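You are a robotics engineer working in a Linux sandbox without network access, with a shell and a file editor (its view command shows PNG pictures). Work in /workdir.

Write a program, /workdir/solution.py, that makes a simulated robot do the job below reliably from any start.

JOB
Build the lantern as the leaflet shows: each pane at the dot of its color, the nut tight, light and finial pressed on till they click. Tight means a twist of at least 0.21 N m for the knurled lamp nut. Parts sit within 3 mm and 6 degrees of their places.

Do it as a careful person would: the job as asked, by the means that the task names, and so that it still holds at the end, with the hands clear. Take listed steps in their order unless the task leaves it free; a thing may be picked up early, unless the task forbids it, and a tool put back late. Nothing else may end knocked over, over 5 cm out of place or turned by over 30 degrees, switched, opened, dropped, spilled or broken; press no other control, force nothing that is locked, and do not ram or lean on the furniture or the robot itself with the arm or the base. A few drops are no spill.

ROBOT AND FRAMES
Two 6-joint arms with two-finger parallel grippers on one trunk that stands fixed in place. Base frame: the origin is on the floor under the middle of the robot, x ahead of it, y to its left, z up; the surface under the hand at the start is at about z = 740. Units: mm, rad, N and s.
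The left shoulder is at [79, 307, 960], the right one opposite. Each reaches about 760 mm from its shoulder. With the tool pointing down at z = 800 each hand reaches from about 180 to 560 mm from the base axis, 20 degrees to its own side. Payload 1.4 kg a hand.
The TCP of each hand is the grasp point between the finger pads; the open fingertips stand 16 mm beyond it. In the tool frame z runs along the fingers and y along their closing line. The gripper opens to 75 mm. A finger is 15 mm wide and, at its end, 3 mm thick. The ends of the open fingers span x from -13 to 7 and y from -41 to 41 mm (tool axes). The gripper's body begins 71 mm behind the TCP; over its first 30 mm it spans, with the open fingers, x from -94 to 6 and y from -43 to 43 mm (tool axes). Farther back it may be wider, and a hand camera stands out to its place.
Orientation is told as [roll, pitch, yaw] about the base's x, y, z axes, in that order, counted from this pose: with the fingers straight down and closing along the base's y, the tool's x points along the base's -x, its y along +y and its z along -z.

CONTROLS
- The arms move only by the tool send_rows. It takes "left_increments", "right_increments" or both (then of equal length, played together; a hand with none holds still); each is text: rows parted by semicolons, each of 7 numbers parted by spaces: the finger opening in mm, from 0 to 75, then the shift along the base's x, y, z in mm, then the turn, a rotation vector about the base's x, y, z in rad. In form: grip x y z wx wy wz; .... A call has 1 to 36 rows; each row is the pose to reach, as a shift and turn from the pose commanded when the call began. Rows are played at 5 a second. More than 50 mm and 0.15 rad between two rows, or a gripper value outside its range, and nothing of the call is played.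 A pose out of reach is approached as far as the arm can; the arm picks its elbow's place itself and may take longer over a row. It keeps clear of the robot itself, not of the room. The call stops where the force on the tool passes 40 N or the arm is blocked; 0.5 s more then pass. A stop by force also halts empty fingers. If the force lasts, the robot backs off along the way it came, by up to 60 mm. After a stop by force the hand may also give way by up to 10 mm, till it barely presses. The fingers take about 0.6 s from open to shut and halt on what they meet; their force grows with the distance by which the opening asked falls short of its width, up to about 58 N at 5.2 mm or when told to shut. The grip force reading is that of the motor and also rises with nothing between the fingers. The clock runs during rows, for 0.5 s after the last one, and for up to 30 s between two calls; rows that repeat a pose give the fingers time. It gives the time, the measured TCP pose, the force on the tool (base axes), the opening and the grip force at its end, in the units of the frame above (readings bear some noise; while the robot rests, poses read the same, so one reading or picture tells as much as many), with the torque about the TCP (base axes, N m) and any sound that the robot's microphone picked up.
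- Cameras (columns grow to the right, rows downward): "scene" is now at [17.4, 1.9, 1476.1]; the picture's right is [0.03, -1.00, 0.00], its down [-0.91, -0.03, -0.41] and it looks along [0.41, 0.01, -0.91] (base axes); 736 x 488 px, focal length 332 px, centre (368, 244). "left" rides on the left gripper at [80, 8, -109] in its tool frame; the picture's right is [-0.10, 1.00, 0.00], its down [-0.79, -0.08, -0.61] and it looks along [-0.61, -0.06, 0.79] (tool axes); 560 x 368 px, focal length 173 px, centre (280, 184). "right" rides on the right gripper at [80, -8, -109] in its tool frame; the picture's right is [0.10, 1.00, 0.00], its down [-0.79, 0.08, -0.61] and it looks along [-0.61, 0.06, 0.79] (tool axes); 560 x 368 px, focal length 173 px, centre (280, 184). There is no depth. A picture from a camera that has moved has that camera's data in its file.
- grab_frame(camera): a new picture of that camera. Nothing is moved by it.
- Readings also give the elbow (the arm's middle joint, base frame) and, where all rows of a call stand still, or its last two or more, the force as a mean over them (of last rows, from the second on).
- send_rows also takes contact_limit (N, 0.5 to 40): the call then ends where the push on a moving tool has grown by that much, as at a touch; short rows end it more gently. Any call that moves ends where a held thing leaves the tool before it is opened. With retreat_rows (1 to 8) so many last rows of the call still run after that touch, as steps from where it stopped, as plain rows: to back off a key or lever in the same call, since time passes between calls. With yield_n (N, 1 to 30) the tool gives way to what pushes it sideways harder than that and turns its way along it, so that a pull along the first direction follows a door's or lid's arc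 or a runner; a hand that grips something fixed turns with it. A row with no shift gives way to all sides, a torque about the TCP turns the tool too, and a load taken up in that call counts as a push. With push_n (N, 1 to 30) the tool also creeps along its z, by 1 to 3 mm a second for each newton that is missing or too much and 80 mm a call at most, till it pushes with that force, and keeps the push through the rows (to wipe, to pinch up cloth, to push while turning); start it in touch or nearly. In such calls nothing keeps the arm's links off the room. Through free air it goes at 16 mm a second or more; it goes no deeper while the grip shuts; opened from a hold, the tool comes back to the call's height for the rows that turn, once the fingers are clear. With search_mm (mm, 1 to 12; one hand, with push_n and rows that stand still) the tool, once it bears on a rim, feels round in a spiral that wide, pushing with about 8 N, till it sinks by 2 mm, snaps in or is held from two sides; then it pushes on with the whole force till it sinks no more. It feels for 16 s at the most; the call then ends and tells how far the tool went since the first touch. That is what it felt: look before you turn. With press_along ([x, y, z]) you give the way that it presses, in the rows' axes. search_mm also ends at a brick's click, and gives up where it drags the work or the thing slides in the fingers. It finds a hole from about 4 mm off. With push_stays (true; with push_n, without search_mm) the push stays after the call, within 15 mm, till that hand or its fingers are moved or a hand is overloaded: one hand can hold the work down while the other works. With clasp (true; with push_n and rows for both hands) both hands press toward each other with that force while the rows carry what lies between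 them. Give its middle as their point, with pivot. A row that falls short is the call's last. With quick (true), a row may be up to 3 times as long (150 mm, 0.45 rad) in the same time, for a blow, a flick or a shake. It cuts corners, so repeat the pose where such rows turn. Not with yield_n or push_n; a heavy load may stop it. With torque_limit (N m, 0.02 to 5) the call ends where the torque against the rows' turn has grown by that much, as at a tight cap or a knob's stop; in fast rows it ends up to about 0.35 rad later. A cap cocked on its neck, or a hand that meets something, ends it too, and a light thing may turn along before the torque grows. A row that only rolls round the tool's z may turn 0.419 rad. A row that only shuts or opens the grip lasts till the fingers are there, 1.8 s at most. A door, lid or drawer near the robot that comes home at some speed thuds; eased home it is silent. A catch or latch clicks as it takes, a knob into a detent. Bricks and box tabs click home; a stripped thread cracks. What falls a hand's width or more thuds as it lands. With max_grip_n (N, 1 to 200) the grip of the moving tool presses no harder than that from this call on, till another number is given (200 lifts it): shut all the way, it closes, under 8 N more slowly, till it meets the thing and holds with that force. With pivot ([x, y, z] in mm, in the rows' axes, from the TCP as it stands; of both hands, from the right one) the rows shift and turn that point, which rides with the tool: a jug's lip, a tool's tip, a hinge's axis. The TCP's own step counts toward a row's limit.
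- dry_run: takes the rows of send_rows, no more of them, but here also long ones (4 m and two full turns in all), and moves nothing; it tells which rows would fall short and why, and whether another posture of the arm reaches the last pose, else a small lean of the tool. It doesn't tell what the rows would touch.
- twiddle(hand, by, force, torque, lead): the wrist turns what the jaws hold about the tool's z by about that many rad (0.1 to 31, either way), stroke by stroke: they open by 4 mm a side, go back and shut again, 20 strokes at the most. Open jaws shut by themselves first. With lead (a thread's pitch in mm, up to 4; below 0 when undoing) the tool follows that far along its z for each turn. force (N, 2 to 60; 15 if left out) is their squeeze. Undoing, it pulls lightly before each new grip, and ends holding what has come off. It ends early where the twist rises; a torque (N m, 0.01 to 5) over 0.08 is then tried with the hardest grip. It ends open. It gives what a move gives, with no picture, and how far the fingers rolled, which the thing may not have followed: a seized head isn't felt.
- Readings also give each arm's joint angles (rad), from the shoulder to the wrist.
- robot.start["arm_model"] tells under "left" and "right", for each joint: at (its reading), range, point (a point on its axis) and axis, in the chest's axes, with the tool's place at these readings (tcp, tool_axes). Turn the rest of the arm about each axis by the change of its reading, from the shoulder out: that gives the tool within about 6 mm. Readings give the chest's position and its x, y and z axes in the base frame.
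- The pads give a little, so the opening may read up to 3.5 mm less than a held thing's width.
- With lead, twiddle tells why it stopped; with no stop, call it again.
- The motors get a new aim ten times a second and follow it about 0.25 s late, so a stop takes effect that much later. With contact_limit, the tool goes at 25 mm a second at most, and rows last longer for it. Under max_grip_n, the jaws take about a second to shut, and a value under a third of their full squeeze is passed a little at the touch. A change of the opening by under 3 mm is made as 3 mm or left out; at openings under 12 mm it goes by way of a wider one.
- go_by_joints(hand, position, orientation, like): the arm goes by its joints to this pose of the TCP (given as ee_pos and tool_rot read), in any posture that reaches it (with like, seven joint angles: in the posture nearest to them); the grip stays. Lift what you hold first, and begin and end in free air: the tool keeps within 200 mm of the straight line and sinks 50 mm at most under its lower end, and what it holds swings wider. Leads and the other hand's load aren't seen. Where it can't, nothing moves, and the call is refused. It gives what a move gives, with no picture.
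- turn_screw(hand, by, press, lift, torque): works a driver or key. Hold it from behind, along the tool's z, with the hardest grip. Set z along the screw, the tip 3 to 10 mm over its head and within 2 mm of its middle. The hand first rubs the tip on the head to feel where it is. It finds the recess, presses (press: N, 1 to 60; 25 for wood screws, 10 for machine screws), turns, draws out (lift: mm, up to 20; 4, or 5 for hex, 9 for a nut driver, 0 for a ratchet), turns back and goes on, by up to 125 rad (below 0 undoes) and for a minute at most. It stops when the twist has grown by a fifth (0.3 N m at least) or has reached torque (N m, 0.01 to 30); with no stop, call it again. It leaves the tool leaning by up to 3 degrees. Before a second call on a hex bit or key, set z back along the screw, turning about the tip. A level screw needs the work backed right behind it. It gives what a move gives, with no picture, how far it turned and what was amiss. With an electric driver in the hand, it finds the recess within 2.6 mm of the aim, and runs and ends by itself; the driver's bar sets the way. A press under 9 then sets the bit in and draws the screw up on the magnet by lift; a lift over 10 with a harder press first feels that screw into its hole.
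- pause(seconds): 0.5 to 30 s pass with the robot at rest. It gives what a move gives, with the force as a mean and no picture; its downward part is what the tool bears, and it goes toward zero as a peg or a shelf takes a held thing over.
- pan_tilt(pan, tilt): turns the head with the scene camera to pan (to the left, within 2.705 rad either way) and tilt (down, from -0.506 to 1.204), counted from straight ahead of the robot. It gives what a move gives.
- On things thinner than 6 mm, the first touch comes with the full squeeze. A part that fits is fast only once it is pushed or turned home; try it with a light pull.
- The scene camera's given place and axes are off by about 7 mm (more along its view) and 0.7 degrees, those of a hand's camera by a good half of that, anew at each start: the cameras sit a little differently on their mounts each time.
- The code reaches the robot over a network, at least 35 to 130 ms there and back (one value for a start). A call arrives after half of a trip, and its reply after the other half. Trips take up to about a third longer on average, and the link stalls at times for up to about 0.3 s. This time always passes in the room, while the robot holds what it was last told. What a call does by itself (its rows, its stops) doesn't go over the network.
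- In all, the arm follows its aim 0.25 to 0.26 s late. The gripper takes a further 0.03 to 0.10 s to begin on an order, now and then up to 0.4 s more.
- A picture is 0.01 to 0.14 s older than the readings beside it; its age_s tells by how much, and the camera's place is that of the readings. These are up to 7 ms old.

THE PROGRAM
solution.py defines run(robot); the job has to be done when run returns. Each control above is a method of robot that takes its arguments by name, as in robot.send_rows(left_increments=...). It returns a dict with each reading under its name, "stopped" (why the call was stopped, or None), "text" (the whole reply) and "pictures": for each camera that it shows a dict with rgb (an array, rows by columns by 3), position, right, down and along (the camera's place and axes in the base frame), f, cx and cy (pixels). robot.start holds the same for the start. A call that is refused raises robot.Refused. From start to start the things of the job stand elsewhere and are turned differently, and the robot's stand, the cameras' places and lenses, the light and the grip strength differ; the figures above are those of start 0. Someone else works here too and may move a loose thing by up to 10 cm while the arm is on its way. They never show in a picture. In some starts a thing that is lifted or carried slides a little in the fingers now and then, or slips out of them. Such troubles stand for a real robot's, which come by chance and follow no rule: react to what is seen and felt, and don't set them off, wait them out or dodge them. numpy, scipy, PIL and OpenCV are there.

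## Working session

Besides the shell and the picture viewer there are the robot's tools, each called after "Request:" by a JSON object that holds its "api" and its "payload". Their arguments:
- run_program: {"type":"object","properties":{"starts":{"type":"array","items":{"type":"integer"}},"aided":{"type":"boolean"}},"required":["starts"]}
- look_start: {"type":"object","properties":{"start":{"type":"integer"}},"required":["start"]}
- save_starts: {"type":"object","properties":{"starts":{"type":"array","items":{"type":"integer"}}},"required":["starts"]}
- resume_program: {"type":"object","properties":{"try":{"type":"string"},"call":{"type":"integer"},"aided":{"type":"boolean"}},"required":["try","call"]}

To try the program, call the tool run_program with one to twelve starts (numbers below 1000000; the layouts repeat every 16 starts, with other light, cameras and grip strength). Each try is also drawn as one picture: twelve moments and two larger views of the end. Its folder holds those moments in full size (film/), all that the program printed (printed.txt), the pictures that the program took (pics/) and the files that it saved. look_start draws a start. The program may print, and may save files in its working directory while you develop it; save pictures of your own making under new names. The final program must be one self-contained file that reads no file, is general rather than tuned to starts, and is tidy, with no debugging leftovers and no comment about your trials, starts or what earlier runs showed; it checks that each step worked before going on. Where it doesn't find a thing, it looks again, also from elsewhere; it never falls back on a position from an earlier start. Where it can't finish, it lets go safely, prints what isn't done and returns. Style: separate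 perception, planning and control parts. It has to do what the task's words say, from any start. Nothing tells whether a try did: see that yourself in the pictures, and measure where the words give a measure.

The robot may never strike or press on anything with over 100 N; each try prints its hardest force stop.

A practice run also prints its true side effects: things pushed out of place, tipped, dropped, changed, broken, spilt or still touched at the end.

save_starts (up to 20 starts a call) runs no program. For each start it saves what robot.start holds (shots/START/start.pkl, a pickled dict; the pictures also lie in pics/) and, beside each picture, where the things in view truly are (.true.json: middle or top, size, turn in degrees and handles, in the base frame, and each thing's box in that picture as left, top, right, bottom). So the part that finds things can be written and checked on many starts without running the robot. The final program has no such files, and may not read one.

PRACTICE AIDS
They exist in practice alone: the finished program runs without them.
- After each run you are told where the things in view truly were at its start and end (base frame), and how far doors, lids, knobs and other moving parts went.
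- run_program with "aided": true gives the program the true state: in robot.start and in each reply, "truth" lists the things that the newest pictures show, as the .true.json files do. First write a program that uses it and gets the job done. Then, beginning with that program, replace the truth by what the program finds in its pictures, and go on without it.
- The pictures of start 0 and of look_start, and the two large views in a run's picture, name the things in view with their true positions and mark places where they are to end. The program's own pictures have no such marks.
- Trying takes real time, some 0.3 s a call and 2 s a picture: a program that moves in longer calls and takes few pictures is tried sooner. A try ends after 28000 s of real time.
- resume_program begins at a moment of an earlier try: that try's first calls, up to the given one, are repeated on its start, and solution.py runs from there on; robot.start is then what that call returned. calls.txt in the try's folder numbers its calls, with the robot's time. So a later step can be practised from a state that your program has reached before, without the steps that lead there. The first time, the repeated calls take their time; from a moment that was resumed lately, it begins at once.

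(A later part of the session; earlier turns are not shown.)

Request:
{"api": "run_program", "payload": {"starts": [16,17,18,19,20,21,22,23,24,25,26,27]}}

```text
start 16: the program ran to its end; ended at 1161 s after 611 calls; force stops 1, the hardest at 43 N; side effects: none; picture: runs/031_start16/film.png
truly, at the start (base frame, mm): diffuser tube middle [516.0, -374.0, 770.0], turned 14.0 degrees; lantern post middle [415.0, 251.0, 807.0], turned -75.0 degrees; lantern post middle [427.0, 204.0, 807.0], turned -75.0 degrees; lantern post middle [439.0, 158.0, 807.0], turned -75.0 degrees; lantern post middle [461.0, 263.0, 807.0], turned -75.0 degrees; lantern post middle [473.0, 217.0, 807.0], turned -75.0 degrees; lantern post middle [486.0, 170.0, 807.0], turned -75.0 degrees; red resin pane middle [437.0, -234.0, 793.0], turned 12.0 degrees; orange resin pane middle [416.0, -134.0, 793.0], turned 12.0 degrees; yellow resin pane middle [452.0, -300.0, 793.0], turned 12.0 degrees; green resin pane middle [430.0, -200.0, 793.0], turned 12.0 degrees; blue resin pane middle [445.0, -267.0, 793.0], turned 12.0 degrees; purple resin pane middle [423.0, -167.0, 793.0], turned 12.0 degrees; lantern roof middle [257.0, 257.0, 751.0], turned -31.0 degrees; roof cap middle [239.0, -102.0, 745.0], turned -145.0 degrees; resin bead middle [402.0, -376.0, 749.0], turned -157.0 degrees
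truly, at the end (base frame, mm): lantern post middle [378.0, -47.0, 807.0], turned -88.0 degrees; lantern post middle [318.0, -15.0, 807.0], turned -148.0 degrees; lantern post middle [436.0, -11.0, 807.0], turned -148.0 degrees; lantern post middle [374.0, 89.0, 807.0], turned -148.0 degrees; lantern post middle [315.0, 53.0, 807.0], turned -88.0 degrees; red resin pane middle [407.0, -29.0, 811.0], turned 32.0 degrees; green resin pane middle [344.0, 71.0, 811.0], turned 32.0 degrees; blue resin pane middle [317.0, 19.0, 811.0], turned 93.0 degrees; purple resin pane middle [348.0, -31.0, 811.0], turned -28.0 degrees; lantern roof middle [376.0, 21.0, 871.0], turned -28.0 degrees; roof cap middle [376.0, 21.0, 887.0], turned 178.0 degrees; resin bead middle [376.0, 21.0, 912.0], turned -96.0 degrees; knurled lamp nut middle [376.0, 21.0, 897.0], turned 150.0 degrees; brass finial middle [376.0, 21.0, 937.0], turned -146.0 degrees; center cap middle [266.0, 599.0, 761.0], turned -90.0 degrees; minute hand middle [296.0, 635.0, 759.0], turned -90.0 degrees
done: light
done: tube
done: post
done: pane
done: roof
trouble: the cap has left the right hand
trouble: an arm was held up: stopped in row 3 (right hand): the force on the tool passed its limit at 43 N (the readings are from after the stop); the commanded pose is now the measured one
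done: cap
done: nut
done: bead
done: finial
the lantern is built

start 17: the program ran to its end; ended at 1276 s after 699 calls; force stops 1, the hardest at 43 N; side effects: none; picture: runs/031_start17/film.png
truly, at the start (base frame, mm): diffuser tube middle [473.0, -449.0, 770.0], turned -84.0 degrees; lantern post middle [475.0, 232.0, 807.0], turned -87.0 degrees; lantern post middle [478.0, 184.0, 807.0], turned -87.0 degrees; lantern post middle [481.0, 136.0, 807.0], turned -87.0 degrees; lantern post middle [523.0, 235.0, 807.0], turned -87.0 degrees; lantern post middle [526.0, 187.0, 807.0], turned -87.0 degrees; lantern post middle [529.0, 139.0, 807.0], turned -87.0 degrees; red resin pane middle [483.0, -275.0, 793.0], turned 0.0 degrees; orange resin pane middle [482.0, -173.0, 793.0], turned 0.0 degrees; yellow resin pane middle [483.0, -343.0, 793.0], turned 0.0 degrees; green resin pane middle [483.0, -241.0, 793.0], turned 0.0 degrees; blue resin pane middle [483.0, -309.0, 793.0], turned 0.0 degrees; purple resin pane middle [482.0, -207.0, 793.0], turned 0.0 degrees; lantern roof middle [329.0, 199.0, 751.0], turned -18.0 degrees; roof cap middle [586.0, -361.0, 745.0], turned 127.0 degrees; resin bead middle [277.0, -59.0, 749.0], turned 76.0 degrees
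truly, at the end (base frame, mm): lantern post middle [358.0, -75.0, 807.0], turned -150.0 degrees; lantern post middle [475.0, -74.0, 807.0], turned -30.0 degrees; lantern post middle [417.0, -108.0, 807.0], turned -90.0 degrees; lantern post middle [416.0, 28.0, 807.0], turned -29.0 degrees; lantern post middle [357.0, -7.0, 807.0], turned -90.0 degrees; green resin pane middle [387.0, 10.0, 811.0], turned 30.0 degrees; blue resin pane middle [357.0, -40.0, 811.0], turned 90.0 degrees; purple resin pane middle [388.0, -92.0, 811.0], turned -30.0 degrees; lantern roof middle [416.0, -40.0, 871.0], turned -30.0 degrees; roof cap middle [416.0, -40.0, 887.0], turned -90.0 degrees; resin bead middle [416.0, -41.0, 912.0], turned 106.0 degrees; knurled lamp nut middle [416.0, -40.0, 897.0], turned -69.0 degrees; brass finial middle [416.0, -40.0, 937.0], turned -122.0 degrees; minute hand middle [346.0, 585.0, 759.0], turned -90.0 degrees; hour hand middle [336.0, 623.0, 759.0], turned -90.0 degrees; peg board middle [342.0, 635.0, 749.0], turned -90.0 degrees
done: light
done: tube
done: post
done: pane
done: roof
done: cap
trouble: an arm was held up: stopped in row 6 (right hand): the force on the tool passed its limit at 43 N (the readings are from after the stop); the commanded pose is now the measured one
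done: nut
done: bead
done: finial
the lantern is built

start 18: the program ran to its end; ended at 1291 s after 720 calls; force stops 1, the hardest at 42 N; side effects: none; picture: runs/031_start18/film.png
truly, at the start (base frame, mm): diffuser tube middle [236.0, -234.0, 770.0], turned -177.0 degrees; lantern post middle [491.0, 266.0, 807.0], turned -98.0 degrees; lantern post middle [484.0, 218.0, 807.0], turned -98.0 degrees; lantern post middle [476.0, 171.0, 807.0], turned -98.0 degrees; lantern post middle [538.0, 259.0, 807.0], turned -98.0 degrees; lantern post middle [531.0, 211.0, 807.0], turned -98.0 degrees; lantern post middle [524.0, 164.0, 807.0], turned -98.0 degrees; red resin pane middle [452.0, -266.0, 793.0], turned 19.0 degrees; orange resin pane middle [420.0, -170.0, 793.0], turned 19.0 degrees; yellow resin pane middle [474.0, -330.0, 793.0], turned 19.0 degrees; green resin pane middle [442.0, -234.0, 793.0], turned 19.0 degrees; blue resin pane middle [463.0, -298.0, 793.0], turned 19.0 degrees; purple resin pane middle [431.0, -202.0, 793.0], turned 19.0 degrees; lantern roof middle [319.0, 281.0, 751.0], turned 162.0 degrees; roof cap middle [591.0, 22.0, 745.0], turned 167.0 degrees; resin bead middle [370.0, -415.0, 749.0], turned 154.0 degrees
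truly, at the end (base frame, mm): lantern post middle [481.0, -18.0, 807.0], turned -149.0 degrees; lantern post middle [422.0, -54.0, 807.0], turned -89.0 degrees; lantern post middle [362.0, 48.0, 807.0], turned -90.0 degrees; lantern post middle [363.0, -20.0, 807.0], turned -149.0 degrees; lantern post middle [421.0, 83.0, 807.0], turned -149.0 degrees; red resin pane middle [451.0, -36.0, 811.0], turned 31.0 degrees; blue resin pane middle [362.0, 14.0, 811.0], turned 90.0 degrees; purple resin pane middle [393.0, -37.0, 811.0], turned -29.0 degrees; lantern roof middle [421.0, 15.0, 871.0], turned 150.0 degrees; roof cap middle [421.0, 15.0, 887.0], turned -121.0 degrees; resin bead middle [421.0, 14.0, 912.0], turned -157.0 degrees; knurled lamp nut middle [421.0, 15.0, 897.0], turned 32.0 degrees; brass finial middle [421.0, 15.0, 937.0], turned -122.0 degrees; center cap middle [316.0, 599.0, 761.0], turned -90.0 degrees; minute hand middle [346.0, 635.0, 759.0], turned -90.0 degrees; pane holder middle [447.0, -250.0, 752.0], turned -71.0 degrees
done: light
done: tube
done: post
done: pane
done: roof
done: cap
trouble: an arm was held up: stopped in row 6 (left hand): the force on the tool passed its limit at 42 N (the readings are from after the stop); the commanded pose is now the measured one
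done: nut
done: bead
done: finial
the lantern is built

start 19: the program ran to its end; ended at 1222 s after 628 calls; force stops 0; side effects: none; picture: runs/031_start19/film.png
truly, at the start (base frame, mm): diffuser tube middle [256.0, 72.0, 770.0], turned 62.0 degrees; lantern post middle [456.0, 362.0, 807.0], turned -78.0 degrees; lantern post middle [466.0, 316.0, 807.0], turned -78.0 degrees; lantern post middle [476.0, 269.0, 807.0], turned -78.0 degrees; lantern post middle [503.0, 373.0, 807.0], turned -78.0 degrees; lantern post middle [513.0, 326.0, 807.0], turned -78.0 degrees; lantern post middle [523.0, 279.0, 807.0], turned -78.0 degrees; red resin pane middle [533.0, -238.0, 793.0], turned 20.0 degrees; orange resin pane middle [498.0, -142.0, 793.0], turned 20.0 degrees; yellow resin pane middle [555.0, -303.0, 793.0], turned 20.0 degrees; green resin pane middle [521.0, -206.0, 793.0], turned 20.0 degrees; blue resin pane middle [544.0, -270.0, 793.0], turned 20.0 degrees; purple resin pane middle [510.0, -174.0, 793.0], turned 20.0 degrees; lantern roof middle [307.0, 418.0, 751.0], turned 118.0 degrees; roof cap middle [329.0, -203.0, 745.0], turned 118.0 degrees; resin bead middle [264.0, 162.0, 749.0], turned -143.0 degrees
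truly, at the end (base frame, mm): lantern post middle [476.0, 27.0, 807.0], turned -150.0 degrees; lantern post middle [357.0, 94.0, 807.0], turned -89.0 degrees; lantern post middle [417.0, -8.0, 807.0], turned -90.0 degrees; lantern post middle [358.0, 26.0, 807.0], turned -30.0 degrees; lantern post middle [416.0, 128.0, 807.0], turned -150.0 degrees; red resin pane middle [446.0, 9.0, 811.0], turned 30.0 degrees; blue resin pane middle [357.0, 60.0, 811.0], turned 90.0 degrees; purple resin pane middle [387.0, 9.0, 811.0], turned -30.0 degrees; lantern roof middle [417.0, 60.0, 871.0], turned 30.0 degrees; roof cap middle [416.0, 61.0, 887.0], turned 169.0 degrees; resin bead middle [417.0, 61.0, 912.0], turned -143.0 degrees; knurled lamp nut middle [416.0, 60.0, 897.0], turned -24.0 degrees; brass finial middle [416.0, 60.0, 937.0], turned -134.0 degrees; center cap middle [316.0, 649.0, 761.0], turned -90.0 degrees; post holder middle [492.0, 320.0, 752.0], turned -79.0 degrees; minute hand middle [346.0, 685.0, 759.0], turned -90.0 degrees
done: light
done: tube
done: post
done: pane
done: roof
done: cap
done: nut
done: bead
done: finial
the lantern is built

start 20: the program ran to its end; ended at 1376 s after 633 calls; force stops 0; side effects: none; picture: runs/031_start20/film.png
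truly, at the start (base frame, mm): diffuser tube middle [591.0, 133.0, 770.0], turned -160.0 degrees; lantern post middle [543.0, 358.0, 807.0], turned -125.0 degrees; lantern post middle [515.0, 319.0, 807.0], turned -125.0 degrees; lantern post middle [488.0, 280.0, 807.0], turned -125.0 degrees; lantern post middle [582.0, 331.0, 807.0], turned -125.0 degrees; lantern post middle [555.0, 292.0, 807.0], turned -125.0 degrees; lantern post middle [527.0, 252.0, 807.0], turned -125.0 degrees; red resin pane middle [502.0, -149.0, 793.0], turned 1.0 degrees; orange resin pane middle [500.0, -48.0, 793.0], turned 1.0 degrees; yellow resin pane middle [504.0, -217.0, 793.0], turned 1.0 degrees; green resin pane middle [501.0, -115.0, 793.0], turned 1.0 degrees; blue resin pane middle [503.0, -183.0, 793.0], turned 1.0 degrees; purple resin pane middle [500.0, -82.0, 793.0], turned 1.0 degrees; lantern roof middle [350.0, 362.0, 751.0], turned -175.0 degrees; roof cap middle [369.0, -280.0, 745.0], turned 77.0 degrees; resin bead middle [233.0, -187.0, 749.0], turned -109.0 degrees
truly, at the end (base frame, mm): diffuser tube middle [420.0, 111.0, 810.0], turned -111.0 degrees; lantern post middle [544.0, 358.0, 807.0], turned -124.0 degrees; lantern post middle [517.0, 318.0, 807.0], turned -124.0 degrees; lantern post middle [490.0, 278.0, 807.0], turned -124.0 degrees; lantern post middle [583.0, 331.0, 807.0], turned -124.0 degrees; lantern post middle [557.0, 291.0, 807.0], turned -124.0 degrees; lantern post middle [530.0, 252.0, 807.0], turned -124.0 degrees; red resin pane middle [502.0, -149.0, 793.0], turned 1.0 degrees; orange resin pane middle [500.0, -47.0, 793.0], turned 1.0 degrees; yellow resin pane middle [479.0, 16.0, 766.0], turned 30.0 degrees; green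 resin pane middle [501.0, -115.0, 793.0], turned 1.0 degrees; blue resin pane middle [503.0, -183.0, 793.0], turned 1.0 degrees; purple resin pane middle [500.0, -81.0, 793.0], turned 1.0 degrees; lantern roof middle [350.0, 362.0, 751.0], turned -175.0 degrees; roof cap middle [369.0, -280.0, 745.0], turned 77.0 degrees; resin bead middle [233.0, -187.0, 749.0], turned -109.0 degrees
done: light
done: tube
trouble: the post does not go in
trouble: the post does not go in
trouble: the post does not go in
trouble: the post does not go in
trouble: the pane is not where it was
trouble: no hand can bring a pane to its place
trouble: no hand can bring a pane to its place
trouble: no hand can bring a pane to its place
not done: post, post, post, post, post, post, pane, pane, pane, pane, pane, pane, roof, cap, nut, bead, finial, tightening the nut

start 21: the program ran to its end; ended at 1333 s after 741 calls; force stops 0; side effects: none; picture: runs/031_start21/film.png
truly, at the start (base frame, mm): diffuser tube middle [574.0, -101.0, 770.0], turned -59.0 degrees; lantern post middle [541.0, 192.0, 807.0], turned -88.0 degrees; lantern post middle [543.0, 144.0, 807.0], turned -88.0 degrees; lantern post middle [545.0, 96.0, 807.0], turned -88.0 degrees; lantern post middle [588.0, 194.0, 807.0], turned -88.0 degrees; lantern post middle [590.0, 146.0, 807.0], turned -88.0 degrees; lantern post middle [592.0, 98.0, 807.0], turned -88.0 degrees; red resin pane middle [520.0, -265.0, 793.0], turned 4.0 degrees; orange resin pane middle [514.0, -163.0, 793.0], turned 4.0 degrees; yellow resin pane middle [525.0, -333.0, 793.0], turned 4.0 degrees; green resin pane middle [518.0, -231.0, 793.0], turned 4.0 degrees; blue resin pane middle [523.0, -299.0, 793.0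], turned 4.0 degrees; purple resin pane middle [516.0, -197.0, 793.0], turned 4.0 degrees; lantern roof middle [342.0, 292.0, 751.0], turned 21.0 degrees; roof cap middle [282.0, -360.0, 745.0], turned -90.0 degrees; resin bead middle [291.0, -141.0, 749.0], turned -10.0 degrees
truly, at the end (base frame, mm): lantern post middle [476.0, -23.0, 807.0], turned -150.0 degrees; lantern post middle [417.0, -57.0, 807.0], turned -90.0 degrees; lantern post middle [358.0, 44.0, 807.0], turned -90.0 degrees; lantern post middle [358.0, -23.0, 807.0], turned -30.0 degrees; lantern post middle [417.0, 79.0, 807.0], turned -150.0 degrees; red resin pane middle [446.0, -41.0, 811.0], turned 30.0 degrees; blue resin pane middle [357.0, 10.0, 811.0], turned 90.0 degrees; purple resin pane middle [387.0, -41.0, 811.0], turned -30.0 degrees; lantern roof middle [416.0, 11.0, 871.0], turned -30.0 degrees; roof cap middle [416.0, 11.0, 887.0], turned 2.0 degrees; resin bead middle [417.0, 11.0, 912.0], turned -9.0 degrees; knurled lamp nut middle [417.0, 11.0, 897.0], turned -8.0 degrees; brass finial middle [417.0, 11.0, 937.0], turned -114.0 degrees; minute hand middle [346.0, 635.0, 759.0], turned -90.0 degrees; hour hand middle [336.0, 673.0, 759.0], turned -90.0 degrees; peg board middle [342.0, 685.0, 749.0], turned -90.0 degrees
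done: light
done: tube
done: post
done: pane
done: roof
trouble: the cap has left the right hand
done: cap
done: nut
done: bead
done: finial
the lantern is built

start 22: the program ran to its end; ended at 1089 s after 617 calls; force stops 0; side effects: none; picture: runs/031_start22/film.png
truly, at the start (base frame, mm): diffuser tube middle [270.0, -396.0, 770.0], turned -165.0 degrees; lantern post middle [473.0, 252.0, 807.0], turned -54.0 degrees; lantern post middle [501.0, 213.0, 807.0], turned -54.0 degrees; lantern post middle [529.0, 174.0, 807.0], turned -54.0 degrees; lantern post middle [512.0, 280.0, 807.0], turned -54.0 degrees; lantern post middle [540.0, 241.0, 807.0], turned -54.0 degrees; lantern post middle [568.0, 202.0, 807.0], turned -54.0 degrees; red resin pane middle [519.0, -269.0, 793.0], turned -3.0 degrees; orange resin pane middle [525.0, -167.0, 793.0], turned -3.0 degrees; yellow resin pane middle [515.0, -337.0, 793.0], turned -3.0 degrees; green resin pane middle [521.0, -235.0, 793.0], turned -3.0 degrees; blue resin pane middle [517.0, -303.0, 793.0], turned -3.0 degrees; purple resin pane middle [523.0, -201.0, 793.0], turned -3.0 degrees; lantern roof middle [308.0, 264.0, 751.0], turned -111.0 degrees; roof cap middle [250.0, -14.0, 745.0], turned -58.0 degrees; resin bead middle [283.0, -77.0, 749.0], turned -164.0 degrees
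truly, at the end (base frame, mm): lantern post middle [475.0, -23.0, 807.0], turned -150.0 degrees; lantern post middle [357.0, -24.0, 807.0], turned -150.0 degrees; lantern post middle [357.0, 44.0, 807.0], turned -90.0 degrees; lantern post middle [417.0, -58.0, 807.0], turned -90.0 degrees; lantern post middle [416.0, 79.0, 807.0], turned -30.0 degrees; red resin pane middle [445.0, -41.0, 811.0], turned 30.0 degrees; blue resin pane middle [358.0, 10.0, 811.0], turned 90.0 degrees; purple resin pane middle [387.0, -41.0, 811.0], turned -29.0 degrees; lantern roof middle [416.0, 10.0, 871.0], turned -149.0 degrees; roof cap middle [416.0, 11.0, 887.0], turned -88.0 degrees; resin bead middle [416.0, 11.0, 912.0], turned -176.0 degrees; knurled lamp nut middle [416.0, 10.0, 897.0], turned 22.0 degrees; brass finial middle [416.0, 10.0, 937.0], turned -120.0 degrees; center cap middle [316.0, 599.0, 761.0], turned -90.0 degrees; minute hand middle [346.0, 635.0, 759.0], turned -90.0 degrees; hour hand middle [336.0, 673.0, 759.0], turned -90.0 degrees
done: light
done: tube
done: post
done: pane
done: roof
done: cap
trouble: the base is not where it was
done: nut
done: bead
done: finial
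the lantern is built

start 23: the program ran to its end; ended at 1223 s after 666 calls; force stops 2, the hardest at 40 N; side effects: none; picture: runs/031_start23/film.png
truly, at the start (base frame, mm): diffuser tube middle [276.0, -320.0, 770.0], turned -83.0 degrees; lantern post middle [510.0, 283.0, 807.0], turned -83.0 degrees; lantern post middle [516.0, 236.0, 807.0], turned -83.0 degrees; lantern post middle [522.0, 188.0, 807.0], turned -83.0 degrees; lantern post middle [558.0, 289.0, 807.0], turned -83.0 degrees; lantern post middle [564.0, 242.0, 807.0], turned -83.0 degrees; lantern post middle [569.0, 194.0, 807.0], turned -83.0 degrees; red resin pane middle [468.0, -262.0, 793.0], turned 3.0 degrees; orange resin pane middle [462.0, -160.0, 793.0], turned 3.0 degrees; yellow resin pane middle [472.0, -330.0, 793.0], turned 3.0 degrees; green resin pane middle [466.0, -228.0, 793.0], turned 3.0 degrees; blue resin pane middle [470.0, -296.0, 793.0], turned 3.0 degrees; purple resin pane middle [464.0, -194.0, 793.0], turned 3.0 degrees; lantern roof middle [351.0, 284.0, 751.0], turned -29.0 degrees; roof cap middle [576.0, -291.0, 745.0], turned -161.0 degrees; resin bead middle [226.0, -19.0, 749.0], turned -107.0 degrees
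truly, at the end (base frame, mm): lantern post middle [476.0, -23.0, 807.0], turned -150.0 degrees; lantern post middle [357.0, 44.0, 807.0], turned -90.0 degrees; lantern post middle [417.0, -58.0, 807.0], turned -90.0 degrees; lantern post middle [358.0, -24.0, 807.0], turned -150.0 degrees; lantern post middle [416.0, 78.0, 807.0], turned -150.0 degrees; red resin pane middle [446.0, -40.0, 811.0], turned 31.0 degrees; blue resin pane middle [357.0, 10.0, 811.0], turned 91.0 degrees; purple resin pane middle [388.0, -41.0, 811.0], turned -30.0 degrees; lantern roof middle [416.0, 11.0, 871.0], turned -90.0 degrees; roof cap middle [416.0, 11.0, 887.0], turned -114.0 degrees; resin bead middle [417.0, 10.0, 912.0], turned -158.0 degrees; knurled lamp nut middle [416.0, 10.0, 897.0], turned -50.0 degrees; brass finial middle [416.0, 10.0, 937.0], turned -113.0 degrees; center cap middle [316.0, 599.0, 761.0], turned -90.0 degrees; minute hand middle [346.0, 635.0, 759.0], turned -90.0 degrees; pane holder middle [467.0, -245.0, 752.0], turned -87.0 degrees
done: light
done: tube
done: post
trouble: the pane has shifted in the hand
done: pane
done: roof
done: cap
trouble: an arm was held up: stopped in row 1 (right hand): the force on the tool passed its limit at 40 N (the readings are from after the stop); the commanded pose is now the measured one
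trouble: an arm was held up: stopped in row 1 (right hand): the force on the tool passed its limit at 40 N (the readings are from after the stop); the commanded pose is now the measured one
done: nut
trouble: the bead is not where it was
done: bead
done: finial
the lantern is built

start 24: the program ran to its end; ended at 1404 s after 773 calls; force stops 2, the hardest at 40 N; side effects: none; picture: runs/031_start24/film.png
truly, at the start (base frame, mm): diffuser tube middle [262.0, -131.0, 770.0], turned -43.0 degrees; lantern post middle [524.0, 339.0, 807.0], turned -103.0 degrees; lantern post middle [513.0, 292.0, 807.0], turned -103.0 degrees; lantern post middle [502.0, 245.0, 807.0], turned -103.0 degrees; lantern post middle [571.0, 328.0, 807.0], turned -103.0 degrees; lantern post middle [560.0, 281.0, 807.0], turned -103.0 degrees; lantern post middle [549.0, 234.0, 807.0], turned -103.0 degrees; red resin pane middle [441.0, -237.0, 793.0], turned 2.0 degrees; orange resin pane middle [438.0, -135.0, 793.0], turned 2.0 degrees; yellow resin pane middle [443.0, -305.0, 793.0], turned 2.0 degrees; green resin pane middle [440.0, -203.0, 793.0], turned 2.0 degrees; blue resin pane middle [442.0, -271.0, 793.0], turned 2.0 degrees; purple resin pane middle [439.0, -169.0, 793.0], turned 2.0 degrees; lantern roof middle [331.0, 303.0, 751.0], turned -128.0 degrees; roof cap middle [627.0, -200.0, 745.0], turned -39.0 degrees; resin bead middle [292.0, 124.0, 749.0], turned 146.0 degrees
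truly, at the end (base frame, mm): lantern post middle [358.0, 94.0, 807.0], turned -90.0 degrees; lantern post middle [476.0, 26.0, 807.0], turned -150.0 degrees; lantern post middle [417.0, 128.0, 807.0], turned -150.0 degrees; lantern post middle [357.0, 26.0, 807.0], turned -151.0 degrees; lantern post middle [416.0, -8.0, 807.0], turned -90.0 degrees; red resin pane middle [446.0, 8.0, 811.0], turned 29.0 degrees; blue resin pane middle [358.0, 60.0, 811.0], turned 89.0 degrees; purple resin pane middle [386.0, 9.0, 811.0], turned -30.0 degrees; lantern roof middle [417.0, 60.0, 871.0], turned 149.0 degrees; roof cap middle [416.0, 60.0, 887.0], turned 48.0 degrees; resin bead middle [417.0, 60.0, 912.0], turned 145.0 degrees; knurled lamp nut middle [417.0, 60.0, 897.0], turned 17.0 degrees; brass finial middle [417.0, 60.0, 937.0], turned 105.0 degrees; center cap middle [316.0, 649.0, 761.0], turned -90.0 degrees; pane holder middle [441.0, -219.0, 752.0], turned -88.0 degrees; minute hand middle [346.0, 685.0, 759.0], turned -90.0 degrees
done: light
done: tube
done: post
done: pane
done: roof
done: cap
trouble: send_rows was refused: row 2 steps farther than a row can; nothing moved
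done: nut
done: bead
trouble: an arm was held up: stopped in row 1 (right hand): the force on the tool passed its limit at 40 N (the readings are from after the stop); the commanded pose is now the measured one
trouble: an arm was held up: stopped in row 1 (right hand): the force on the tool passed its limit at 40 N (the readings are from after the stop); the commanded pose is now the measured one
done: finial
the lantern is built

start 25: the program ran to its end; ended at 1087 s after 591 calls; force stops 0; side effects: none; picture: runs/031_start25/film.png
truly, at the start (base frame, mm): diffuser tube middle [600.0, -141.0, 770.0], turned -160.0 degrees; lantern post middle [480.0, 268.0, 807.0], turned -105.0 degrees; lantern post middle [468.0, 222.0, 807.0], turned -105.0 degrees; lantern post middle [455.0, 175.0, 807.0], turned -105.0 degrees; lantern post middle [526.0, 256.0, 807.0], turned -105.0 degrees; lantern post middle [514.0, 210.0, 807.0], turned -105.0 degrees; lantern post middle [502.0, 163.0, 807.0], turned -105.0 degrees; red resin pane middle [495.0, -302.0, 793.0], turned 0.0 degrees; orange resin pane middle [495.0, -200.0, 793.0], turned 0.0 degrees; yellow resin pane middle [495.0, -370.0, 793.0], turned 0.0 degrees; green resin pane middle [495.0, -268.0, 793.0], turned 0.0 degrees; blue resin pane middle [495.0, -336.0, 793.0], turned 0.0 degrees; purple resin pane middle [495.0, -234.0, 793.0], turned 0.0 degrees; lantern roof middle [317.0, 225.0, 751.0], turned -81.0 degrees; roof cap middle [402.0, -215.0, 745.0], turned 62.0 degrees; resin bead middle [341.0, -221.0, 749.0], turned 55.0 degrees
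truly, at the end (base frame, mm): lantern post middle [358.0, -4.0, 807.0], turned -90.0 degrees; lantern post middle [417.0, -107.0, 807.0], turned -90.0 degrees; lantern post middle [476.0, -73.0, 807.0], turned -150.0 degrees; lantern post middle [417.0, 30.0, 807.0], turned -30.0 degrees; lantern post middle [358.0, -72.0, 807.0], turned -150.0 degrees; red resin pane middle [446.0, -90.0, 811.0], turned 29.0 degrees; green resin pane middle [387.0, 12.0, 811.0], turned 30.0 degrees; blue resin pane middle [358.0, -38.0, 811.0], turned 90.0 degrees; purple resin pane middle [387.0, -90.0, 811.0], turned -31.0 degrees; lantern roof middle [417.0, -38.0, 871.0], turned -91.0 degrees; roof cap middle [417.0, -39.0, 887.0], turned 97.0 degrees; resin bead middle [417.0, -39.0, 912.0], turned 85.0 degrees; knurled lamp nut middle [417.0, -38.0, 897.0], turned -6.0 degrees; brass finial middle [417.0, -38.0, 937.0], turned -112.0 degrees; minute hand middle [346.0, 585.0, 759.0], turned -90.0 degrees; hour hand middle [336.0, 623.0, 759.0], turned -90.0 degrees
done: light
done: tube
done: post
trouble: an arm fell short of its aim
done: pane
done: roof
done: cap
done: nut
done: bead
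done: finial
the lantern is built

start 26: the program ran to its end; ended at 1262 s after 676 calls; force stops 0; side effects: none; picture: runs/031_start26/film.png
truly, at the start (base frame, mm): diffuser tube middle [200.0, -137.0, 770.0], turned 112.0 degrees; lantern post middle [473.0, 183.0, 807.0], turned -115.0 degrees; lantern post middle [452.0, 140.0, 807.0], turned -115.0 degrees; lantern post middle [432.0, 96.0, 807.0], turned -115.0 degrees; lantern post middle [516.0, 163.0, 807.0], turned -115.0 degrees; lantern post middle [496.0, 119.0, 807.0], turned -115.0 degrees; lantern post middle [475.0, 76.0, 807.0], turned -115.0 degrees; red resin pane middle [504.0, -329.0, 793.0], turned 12.0 degrees; orange resin pane middle [482.0, -229.0, 793.0], turned 12.0 degrees; yellow resin pane middle [518.0, -396.0, 793.0], turned 12.0 degrees; green resin pane middle [497.0, -296.0, 793.0], turned 12.0 degrees; blue resin pane middle [511.0, -362.0, 793.0], turned 12.0 degrees; purple resin pane middle [489.0, -263.0, 793.0], turned 12.0 degrees; lantern roof middle [301.0, 263.0, 751.0], turned -86.0 degrees; roof cap middle [188.0, -348.0, 745.0], turned 111.0 degrees; resin bead middle [276.0, -436.0, 749.0], turned 15.0 degrees
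truly, at the end (base frame, mm): diffuser tube middle [200.0, -137.0, 770.0], turned 112.0 degrees; lantern post middle [308.0, -57.0, 807.0], turned 150.0 degrees; lantern post middle [368.0, -159.0, 807.0], turned -90.0 degrees; lantern post middle [367.0, -22.0, 807.0], turned -150.0 degrees; lantern post middle [308.0, -125.0, 807.0], turned -150.0 degrees; lantern post middle [426.0, -124.0, 807.0], turned -149.0 degrees; green resin pane middle [337.0, -40.0, 811.0], turned 30.0 degrees; blue resin pane middle [308.0, -90.0, 811.0], turned 90.0 degrees; purple resin pane middle [338.0, -142.0, 811.0], turned -30.0 degrees; lantern roof middle [367.0, -91.0, 871.0], turned -90.0 degrees; roof cap middle [367.0, -91.0, 887.0], turned -102.0 degrees; resin bead middle [368.0, -91.0, 912.0], turned 121.0 degrees; knurled lamp nut middle [367.0, -90.0, 897.0], turned -18.0 degrees; brass finial middle [367.0, -90.0, 937.0], turned -74.0 degrees; center cap middle [266.0, 499.0, 761.0], turned -90.0 degrees; minute hand middle [296.0, 535.0, 759.0], turned -90.0 degrees
done: light
trouble: an arm was held up: stopped in row 4 (right hand): the arm was blocked; the commanded pose is now the measured one
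trouble: an arm was held up: stopped in row 3 (right hand): the arm was blocked (forearm on something outside); the commanded pose is now the measured one
trouble: an arm was held up: stopped in row 3 (right hand): the arm was blocked (forearm on something outside); the commanded pose is now the measured one
trouble: an arm was held up: stopped in row 3 (right hand): the arm was blocked (forearm on something outside); the commanded pose is now the measured one
done: post
done: pane
trouble: the roof has shifted in the hand
done: roof
done: cap
done: nut
done: bead
done: finial
not done: tube

start 27: the program ran to its end; ended at 1951 s after 1031 calls; force stops 1, the hardest at 40 N; side effects: none; picture: runs/031_start27/film.png
truly, at the start (base frame, mm): diffuser tube middle [296.0, 39.0, 770.0], turned -24.0 degrees; lantern post middle [491.0, 360.0, 807.0], turned -77.0 degrees; lantern post middle [501.0, 313.0, 807.0], turned -77.0 degrees; lantern post middle [512.0, 266.0, 807.0], turned -77.0 degrees; lantern post middle [537.0, 370.0, 807.0], turned -77.0 degrees; lantern post middle [548.0, 323.0, 807.0], turned -77.0 degrees; lantern post middle [559.0, 277.0, 807.0], turned -77.0 degrees; red resin pane middle [526.0, -182.0, 793.0], turned 9.0 degrees; orange resin pane middle [511.0, -81.0, 793.0], turned 9.0 degrees; yellow resin pane middle [536.0, -249.0, 793.0], turned 9.0 degrees; green resin pane middle [521.0, -148.0, 793.0], turned 9.0 degrees; blue resin pane middle [531.0, -215.0, 793.0], turned 9.0 degrees; purple resin pane middle [516.0, -114.0, 793.0], turned 9.0 degrees; lantern roof middle [330.0, 353.0, 751.0], turned 20.0 degrees; roof cap middle [646.0, -122.0, 745.0], turned 47.0 degrees; resin bead middle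 [301.0, 180.0, 749.0], turned -14.0 degrees
truly, at the end (base frame, mm): lantern post middle [527.0, 78.0, 807.0], turned -150.0 degrees; lantern post middle [467.0, 180.0, 807.0], turned -150.0 degrees; lantern post middle [467.0, 44.0, 807.0], turned -90.0 degrees; lantern post middle [408.0, 146.0, 807.0], turned -90.0 degrees; lantern post middle [409.0, 77.0, 807.0], turned -150.0 degrees; red resin pane middle [497.0, 60.0, 811.0], turned 30.0 degrees; blue resin pane middle [408.0, 111.0, 811.0], turned 90.0 degrees; purple resin pane middle [438.0, 60.0, 811.0], turned 150.0 degrees; lantern roof middle [467.0, 112.0, 871.0], turned -30.0 degrees; roof cap middle [467.0, 112.0, 887.0], turned -164.0 degrees; resin bead middle [467.0, 112.0, 912.0], turned -27.0 degrees; knurled lamp nut middle [467.0, 112.0, 897.0], turned 10.0 degrees; brass finial middle [467.0, 112.0, 937.0], turned 55.0 degrees; post holder middle [527.0, 317.0, 752.0], turned -77.0 degrees
done: light
done: tube
done: post
done: pane
done: roof
done: cap
trouble: the nut is not where it was
done: nut
done: bead
trouble: the finial is not where it was
done: finial
the lantern is built
```

```bash
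cd /workdir; for s in 16 17 18 19 20 21 22 23 24 25 26 27; do echo "== $s $(grep -m1 'search base' runs/031_start$s/trace.txt | cut -c1-90) blocked: $(grep -c blocked runs/031_start$s/trace.txt) felt: $(grep -c felt runs/031_start$s/trace.txt) $(grep -h 'heard' runs/031_start$s/trace.txt | sed 's/.*heard://' | cut -c1-24| sort | uniq -c | paste -sd' ')"; done; ls -la --time-style=full-iso runs/031_start*/trace.txt | awk '{print $7,$9}' | cut -c1-8,19- | paste -sd' '
```

```text
== 16 [3] search base [0.68, 0.11, 0.1] [356.12   9.92 764.  ] blocked: 0 felt: 3       3  snap       1  snap | stops so far: 1,
== 17 [3] search base [0.67, 0.13, 0.12] [411.4  -39.19 764.  ] blocked: 1 felt: 5       3  snap       1  snap | stops so far: 1,
== 18 [3] search base [0.72, 0.12, 0.1, 0.09] [ 4.0923e+02 -7.1000e-01  7.6400e+02] blocked: 4 felt: 5       3  snap       1  snap | stops so far: 1,
== 19 [3] search base [0.76, 0.17, 0.12] [414.62  70.74 764.  ] blocked: 3 felt: 8       4  snap
== 20 [3] search base [0.73, 0.22, 0.13] [409.46 126.22 764.  ] blocked: 28 felt: 33       2  snap
== 21 [3] search base [0.71, 0.17, 0.14, 0.12] [415.88  20.41 764.  ] blocked: 4 felt: 6       4  snap       1  thud
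== 22 [3] search base [0.75, 0.11, 0.09] [419.69  10.18 764.  ] blocked: 1 felt: 4       4  snap
== 23 [3] search base [0.68, 0.1, 0.08] [423.77  26.28 764.  ] blocked: 2 felt: 7       3  snap       1  snap | stops so far: 2,
== 24 [3] search base [0.76, 0.18, 0.11] [419.62  52.31 764.  ] blocked: 6 felt: 9       3  snap       1  snap | stops so far: 2,
== 25 [3] search base [0.75, 0.13, 0.12] [410.2  -29.96 764.  ] blocked: 3 felt: 5       4  snap
== 26 [3] search base [0.73, 0.12, 0.1, 0.09] [367.19 -87.52 764.  ] blocked: 10 felt: 5       3  snap       1  snap | hardest press of
== 27 [3] search base [0.72, 0.12, 0.11, 0.09] [470.95 105.41 764.  ] blocked: 15 felt: 13       3  snap       1  snap | stops so far: 1,
18:20:11 runs/031_start16/trace.txt 18:27:02 runs/031_start17/trace.txt 18:29:07 runs/031_start18/trace.txt 18:27:01 runs/031_start19/trace.txt 18:24:39 runs/031_start20/trace.txt 18:30:27 runs/031_start21/trace.txt 18:19:56 runs/031_start22/trace.txt 18:26:34 runs/031_start23/trace.txt 18:34:08 runs/031_start24/trace.txt 18:23:45 runs/031_start25/trace.txt 18:24:14 runs/031_start26/trace.txt 18:57:43 runs/031_start27/trace.txt
```

```bash
cd /workdir; grep -n "MOVE carry post" runs/031_start20/trace.txt | head -3 | cut -c1-160;  awk '/MOVE carry post/{c++} c==1' runs/031_start20/trace.txt | head -60 | cut -c1-190
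```

```text
104:[88] MOVE carry post left 1.2 tilt 20.0 from [482.05 297.55 763.3 ] to [469.63  94.21 764.  ]  clock 153.0
267:[209] MOVE carry post left 1.2 tilt 20.0 from [482.01 294.49 763.3 ] to [469.41  93.77 764.  ]  clock 429.6
442:[341] MOVE carry post left 1.2 tilt 20.0 from [482.65 294.2  763.3 ] to [470.03  93.53 764.  ]  clock 722.2
[88] MOVE carry post left 1.2 tilt 20.0 from [482.05 297.55 763.3 ] to [469.63  94.21 764.  ]  clock 153.0
[88]   go [('left', 3, 31)]
[90] aim post 0.43 [765] [-0.94 -3.31  0.38  0.    0.    0.  ]
[90]   own 0.45 [149] [-0.04  0.24  0.02  0.    0.   -0.  ]
[92] aim post 0.42 [655] [-0.03 -0.12  0.57 -0.    0.    0.  ]
[92]   own 0.44 [148] [-0.2  -0.02 -0.09 -0.    0.    0.01]
[94] shut [0.6  0.07 0.11] F [-2.6  1.   2.2] T [ 0.02  0.07 -0.07] gap 18.1/51 
[95]   go [('right', 2, 12), ('left', 3, 19)]
[98]    fit [0.42 0.38 0.77 0.78] [146 140 312 343] sd [0.22 0.12 0.28]
[98]   measure 0.4 0.77 slid [-1.32  0.48  0.  ] dG [-1.08  0.86  0.24 -0.   -0.02  0.01] drift [-0.39  1.63  0.04]
[98] align 16 [-0.33  1.75 15.98] [ 0.51 -1.48 -0.75]
[99]    settle [ 2.34  0.85 -0.07]
[100]    settle [-0.91  0.72 -0.52]
[101]    settle [-0.34 -1.07  1.36]
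[102]    settle [-0.73 -0.28  0.78]
[104]    fit [0.44 0.38 0.74 0.82] [146 137 313 323] sd [0.22 0.12 0.27]
[104]   measure 0.42 0.74 slid [-0.21  0.07  0.  ] dG [0.11 0.01 0.46 0.   0.   0.01] drift [-0.49  2.03 -0.05]
[104] align 16 [-0.64  0.13  0.22] [ 0.11  0.2  -0.42]
[105] stopped: stopped in row 4 (left hand): the force on the tool changed by as much as was asked; the commanded pose now lies on the row's line, as far along as the tool got
[105] sank [-0.24  0.94 16.24] F [-3.6  1.9 -0.7] T [ 0.04 -0.04  0.02] gap 18.1/51 stopped in row 4 (left hand): the force on the tool changed by as much as was asked; the commanded pose no
[106] felt [ 0.51  0.32 14.62] F [-2.   1.2  7.4] T [0.12 0.03 0.1 ] gap 18.1/51 the left tool went since the first touch: [-0.1, 0.6, -0.1]
[107] stopped: stopped in row 3 (left hand): the force on the tool changed by as much as was asked; the commanded pose now lies on the row's line, as far along as the tool got
[109]    fit [0.4  0.41 0.74 0.77] [133 128 308 313] sd [0.21 0.12 0.28]
[109]   measure 0.41 0.74 slid [ 0.5   0.19 -0.  ] dG [-0.03 -0.18 -0.23  0.    0.    0.  ] drift [-0.89  0.99  0.21]
[109] at [-0.04 -1.29 16.41]
[109] blocked 1 Gate(height=16.0, tolerance=0.7)
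[109] align 16 [-0.04 -1.29 -3.09] [-0.99 -0.32 -0.82]
[110]    settle [-2.07  3.15 -0.61]
[111]    settle [-1.01  0.78  0.41]
[112]    settle [ 0.36 -1.52  0.32]
[113]    settle [-0.71  0.1   0.07]
[115]    fit [0.39 0.38 0.72 0.78] [132 135 310 324] sd [0.22 0.12 0.26]
[115]   measure 0.39 0.72 slid [-0.15 -0.46 -0.  ] dG [ 0.11 -0.01 -0.09  0.    0.    0.  ] drift [-0.51  1.62  0.05]
[115] align 16 [-0.25  1.36 -0.03] [0.15 0.27 0.21]
[116]    settle [-0.31  0.02 -0.17]
[118]    fit [0.44 0.35 0.73 0.78] [131 135 311 322] sd [0.22 0.13 0.28]
[118]   measure 0.4 0.73 slid [-0.04  0.11  0.  ] dG [ 0.16  0.02 -0.03  0.   -0.    0.  ] drift [-0.43  1.56  0.04]
[118] align 16 [-0.33 -0.08 -0.2 ] [ 0.06 -0.15 -0.41]
[119] stopped: stopped in row 5 (left hand): the force on the tool changed by as much as was asked; the commanded pose now lies on the row's line, as far along as the tool got
[119] sank [ 2.5  -0.54 17.51] F [-7.3  3.8 -0.2] T [-0.05 -0.11  0.01] gap 18.1/51 stopped in row 5 (left hand): the force on the tool changed by as much as was asked; the commanded pose no
[120] felt [ 3.14 -1.66 15.  ] F [-1.8  1.1  7.3] T [ 0.08  0.03 -0.02] gap 18.1/51 the left tool went since the first touch: [0.5, 0.4, -0.1]
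[121] stopped: stopped in row 3 (left hand): the force on the tool changed by as much as was asked; the commanded pose now lies on the row's line, as far along as the tool got
[123]    fit [0.39 0.38 0.73 0.81] [126 126 297 311] sd [0.21 0.12 0.27]
[123]   measure 0.39 0.73 slid [0.19 0.18 0.  ] dG [-0.27 -0.1  -0.12  0.   -0.   -0.  ] drift [-0.59  1.18 -0.01]
[123] at [ 3.6  -2.28 16.46]
[123] blocked 2 Gate(height=16.0, tolerance=0.7)
[123]   go [('right', 2, 11)]
[126]    fit [0.37 0.41 0.75 0.78] [126 115 297 443] sd [0.34 0.12 0.41]
[126]   measure 0.39 0.75 slid [ 0.55 -0.9  -0.  ] dG [-0.37 -0.01 -0.02 -0.   -0.   -0.  ] drift [-0.09  0.22 -0.02]
[126] align 16 [ 4.13 -2.33 -2.81] [-1.   -1.39 -0.36]
[127]    settle [-0.71  2.85 -0.1 ]
[128]    settle [-1.2   0.76  0.24]
[129]    settle [-0.11 -0.8   1.3 ]
[130]    settle [ 0.17  1.01 -0.97]
[131]    settle [-1.16 -0.13 -0.17]
[132]    settle [ 0.19 -0.04 -0.23]
[134]    fit [0.39 0.48 0.76 0.79] [131 125 311 452] sd [0.3  0.12 0.37]
[134]   measure 0.44 0.76 slid [-0.06 -0.24 -0.  ] dG [ 0.39 -0.22  0.11  0.    0.01  0.  ] drift [0.06 0.66 0.19]
[134] align 16 [ 0.03  0.52 -0.25] [-0.39  0.21  0.04]
[135] stopped: stopped in row 5 (left hand): the force on the tool changed by as much as was asked; the commanded pose now lies on the row's line, as far along as the tool got
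```

```bash
cd /workdir; ls; wc -l dev/p*.py; ls runs | tail -20
```

```text
dev
mruns
old
pics
runs
shots
solution.py
start0
tmp
   244 dev/p1_geom.py
   218 dev/p2_arm.py
   199 dev/p3_vision.py
   219 dev/p4_parts.py
   157 dev/p5_see.py
   200 dev/p5b_find.py
   439 dev/p6_plan.py
   206 dev/p7_control.py
   543 dev/p8_skills.py
   137 dev/p9_job.py
  2562 total
030_start0
030_start10
030_start11
030_start12
030_start2
030_start4
030_start8
030_start9
031_start16
031_start17
031_start18
031_start19
031_start20
031_start21
031_start22
031_start23
031_start24
031_start25
031_start26
031_start27
```

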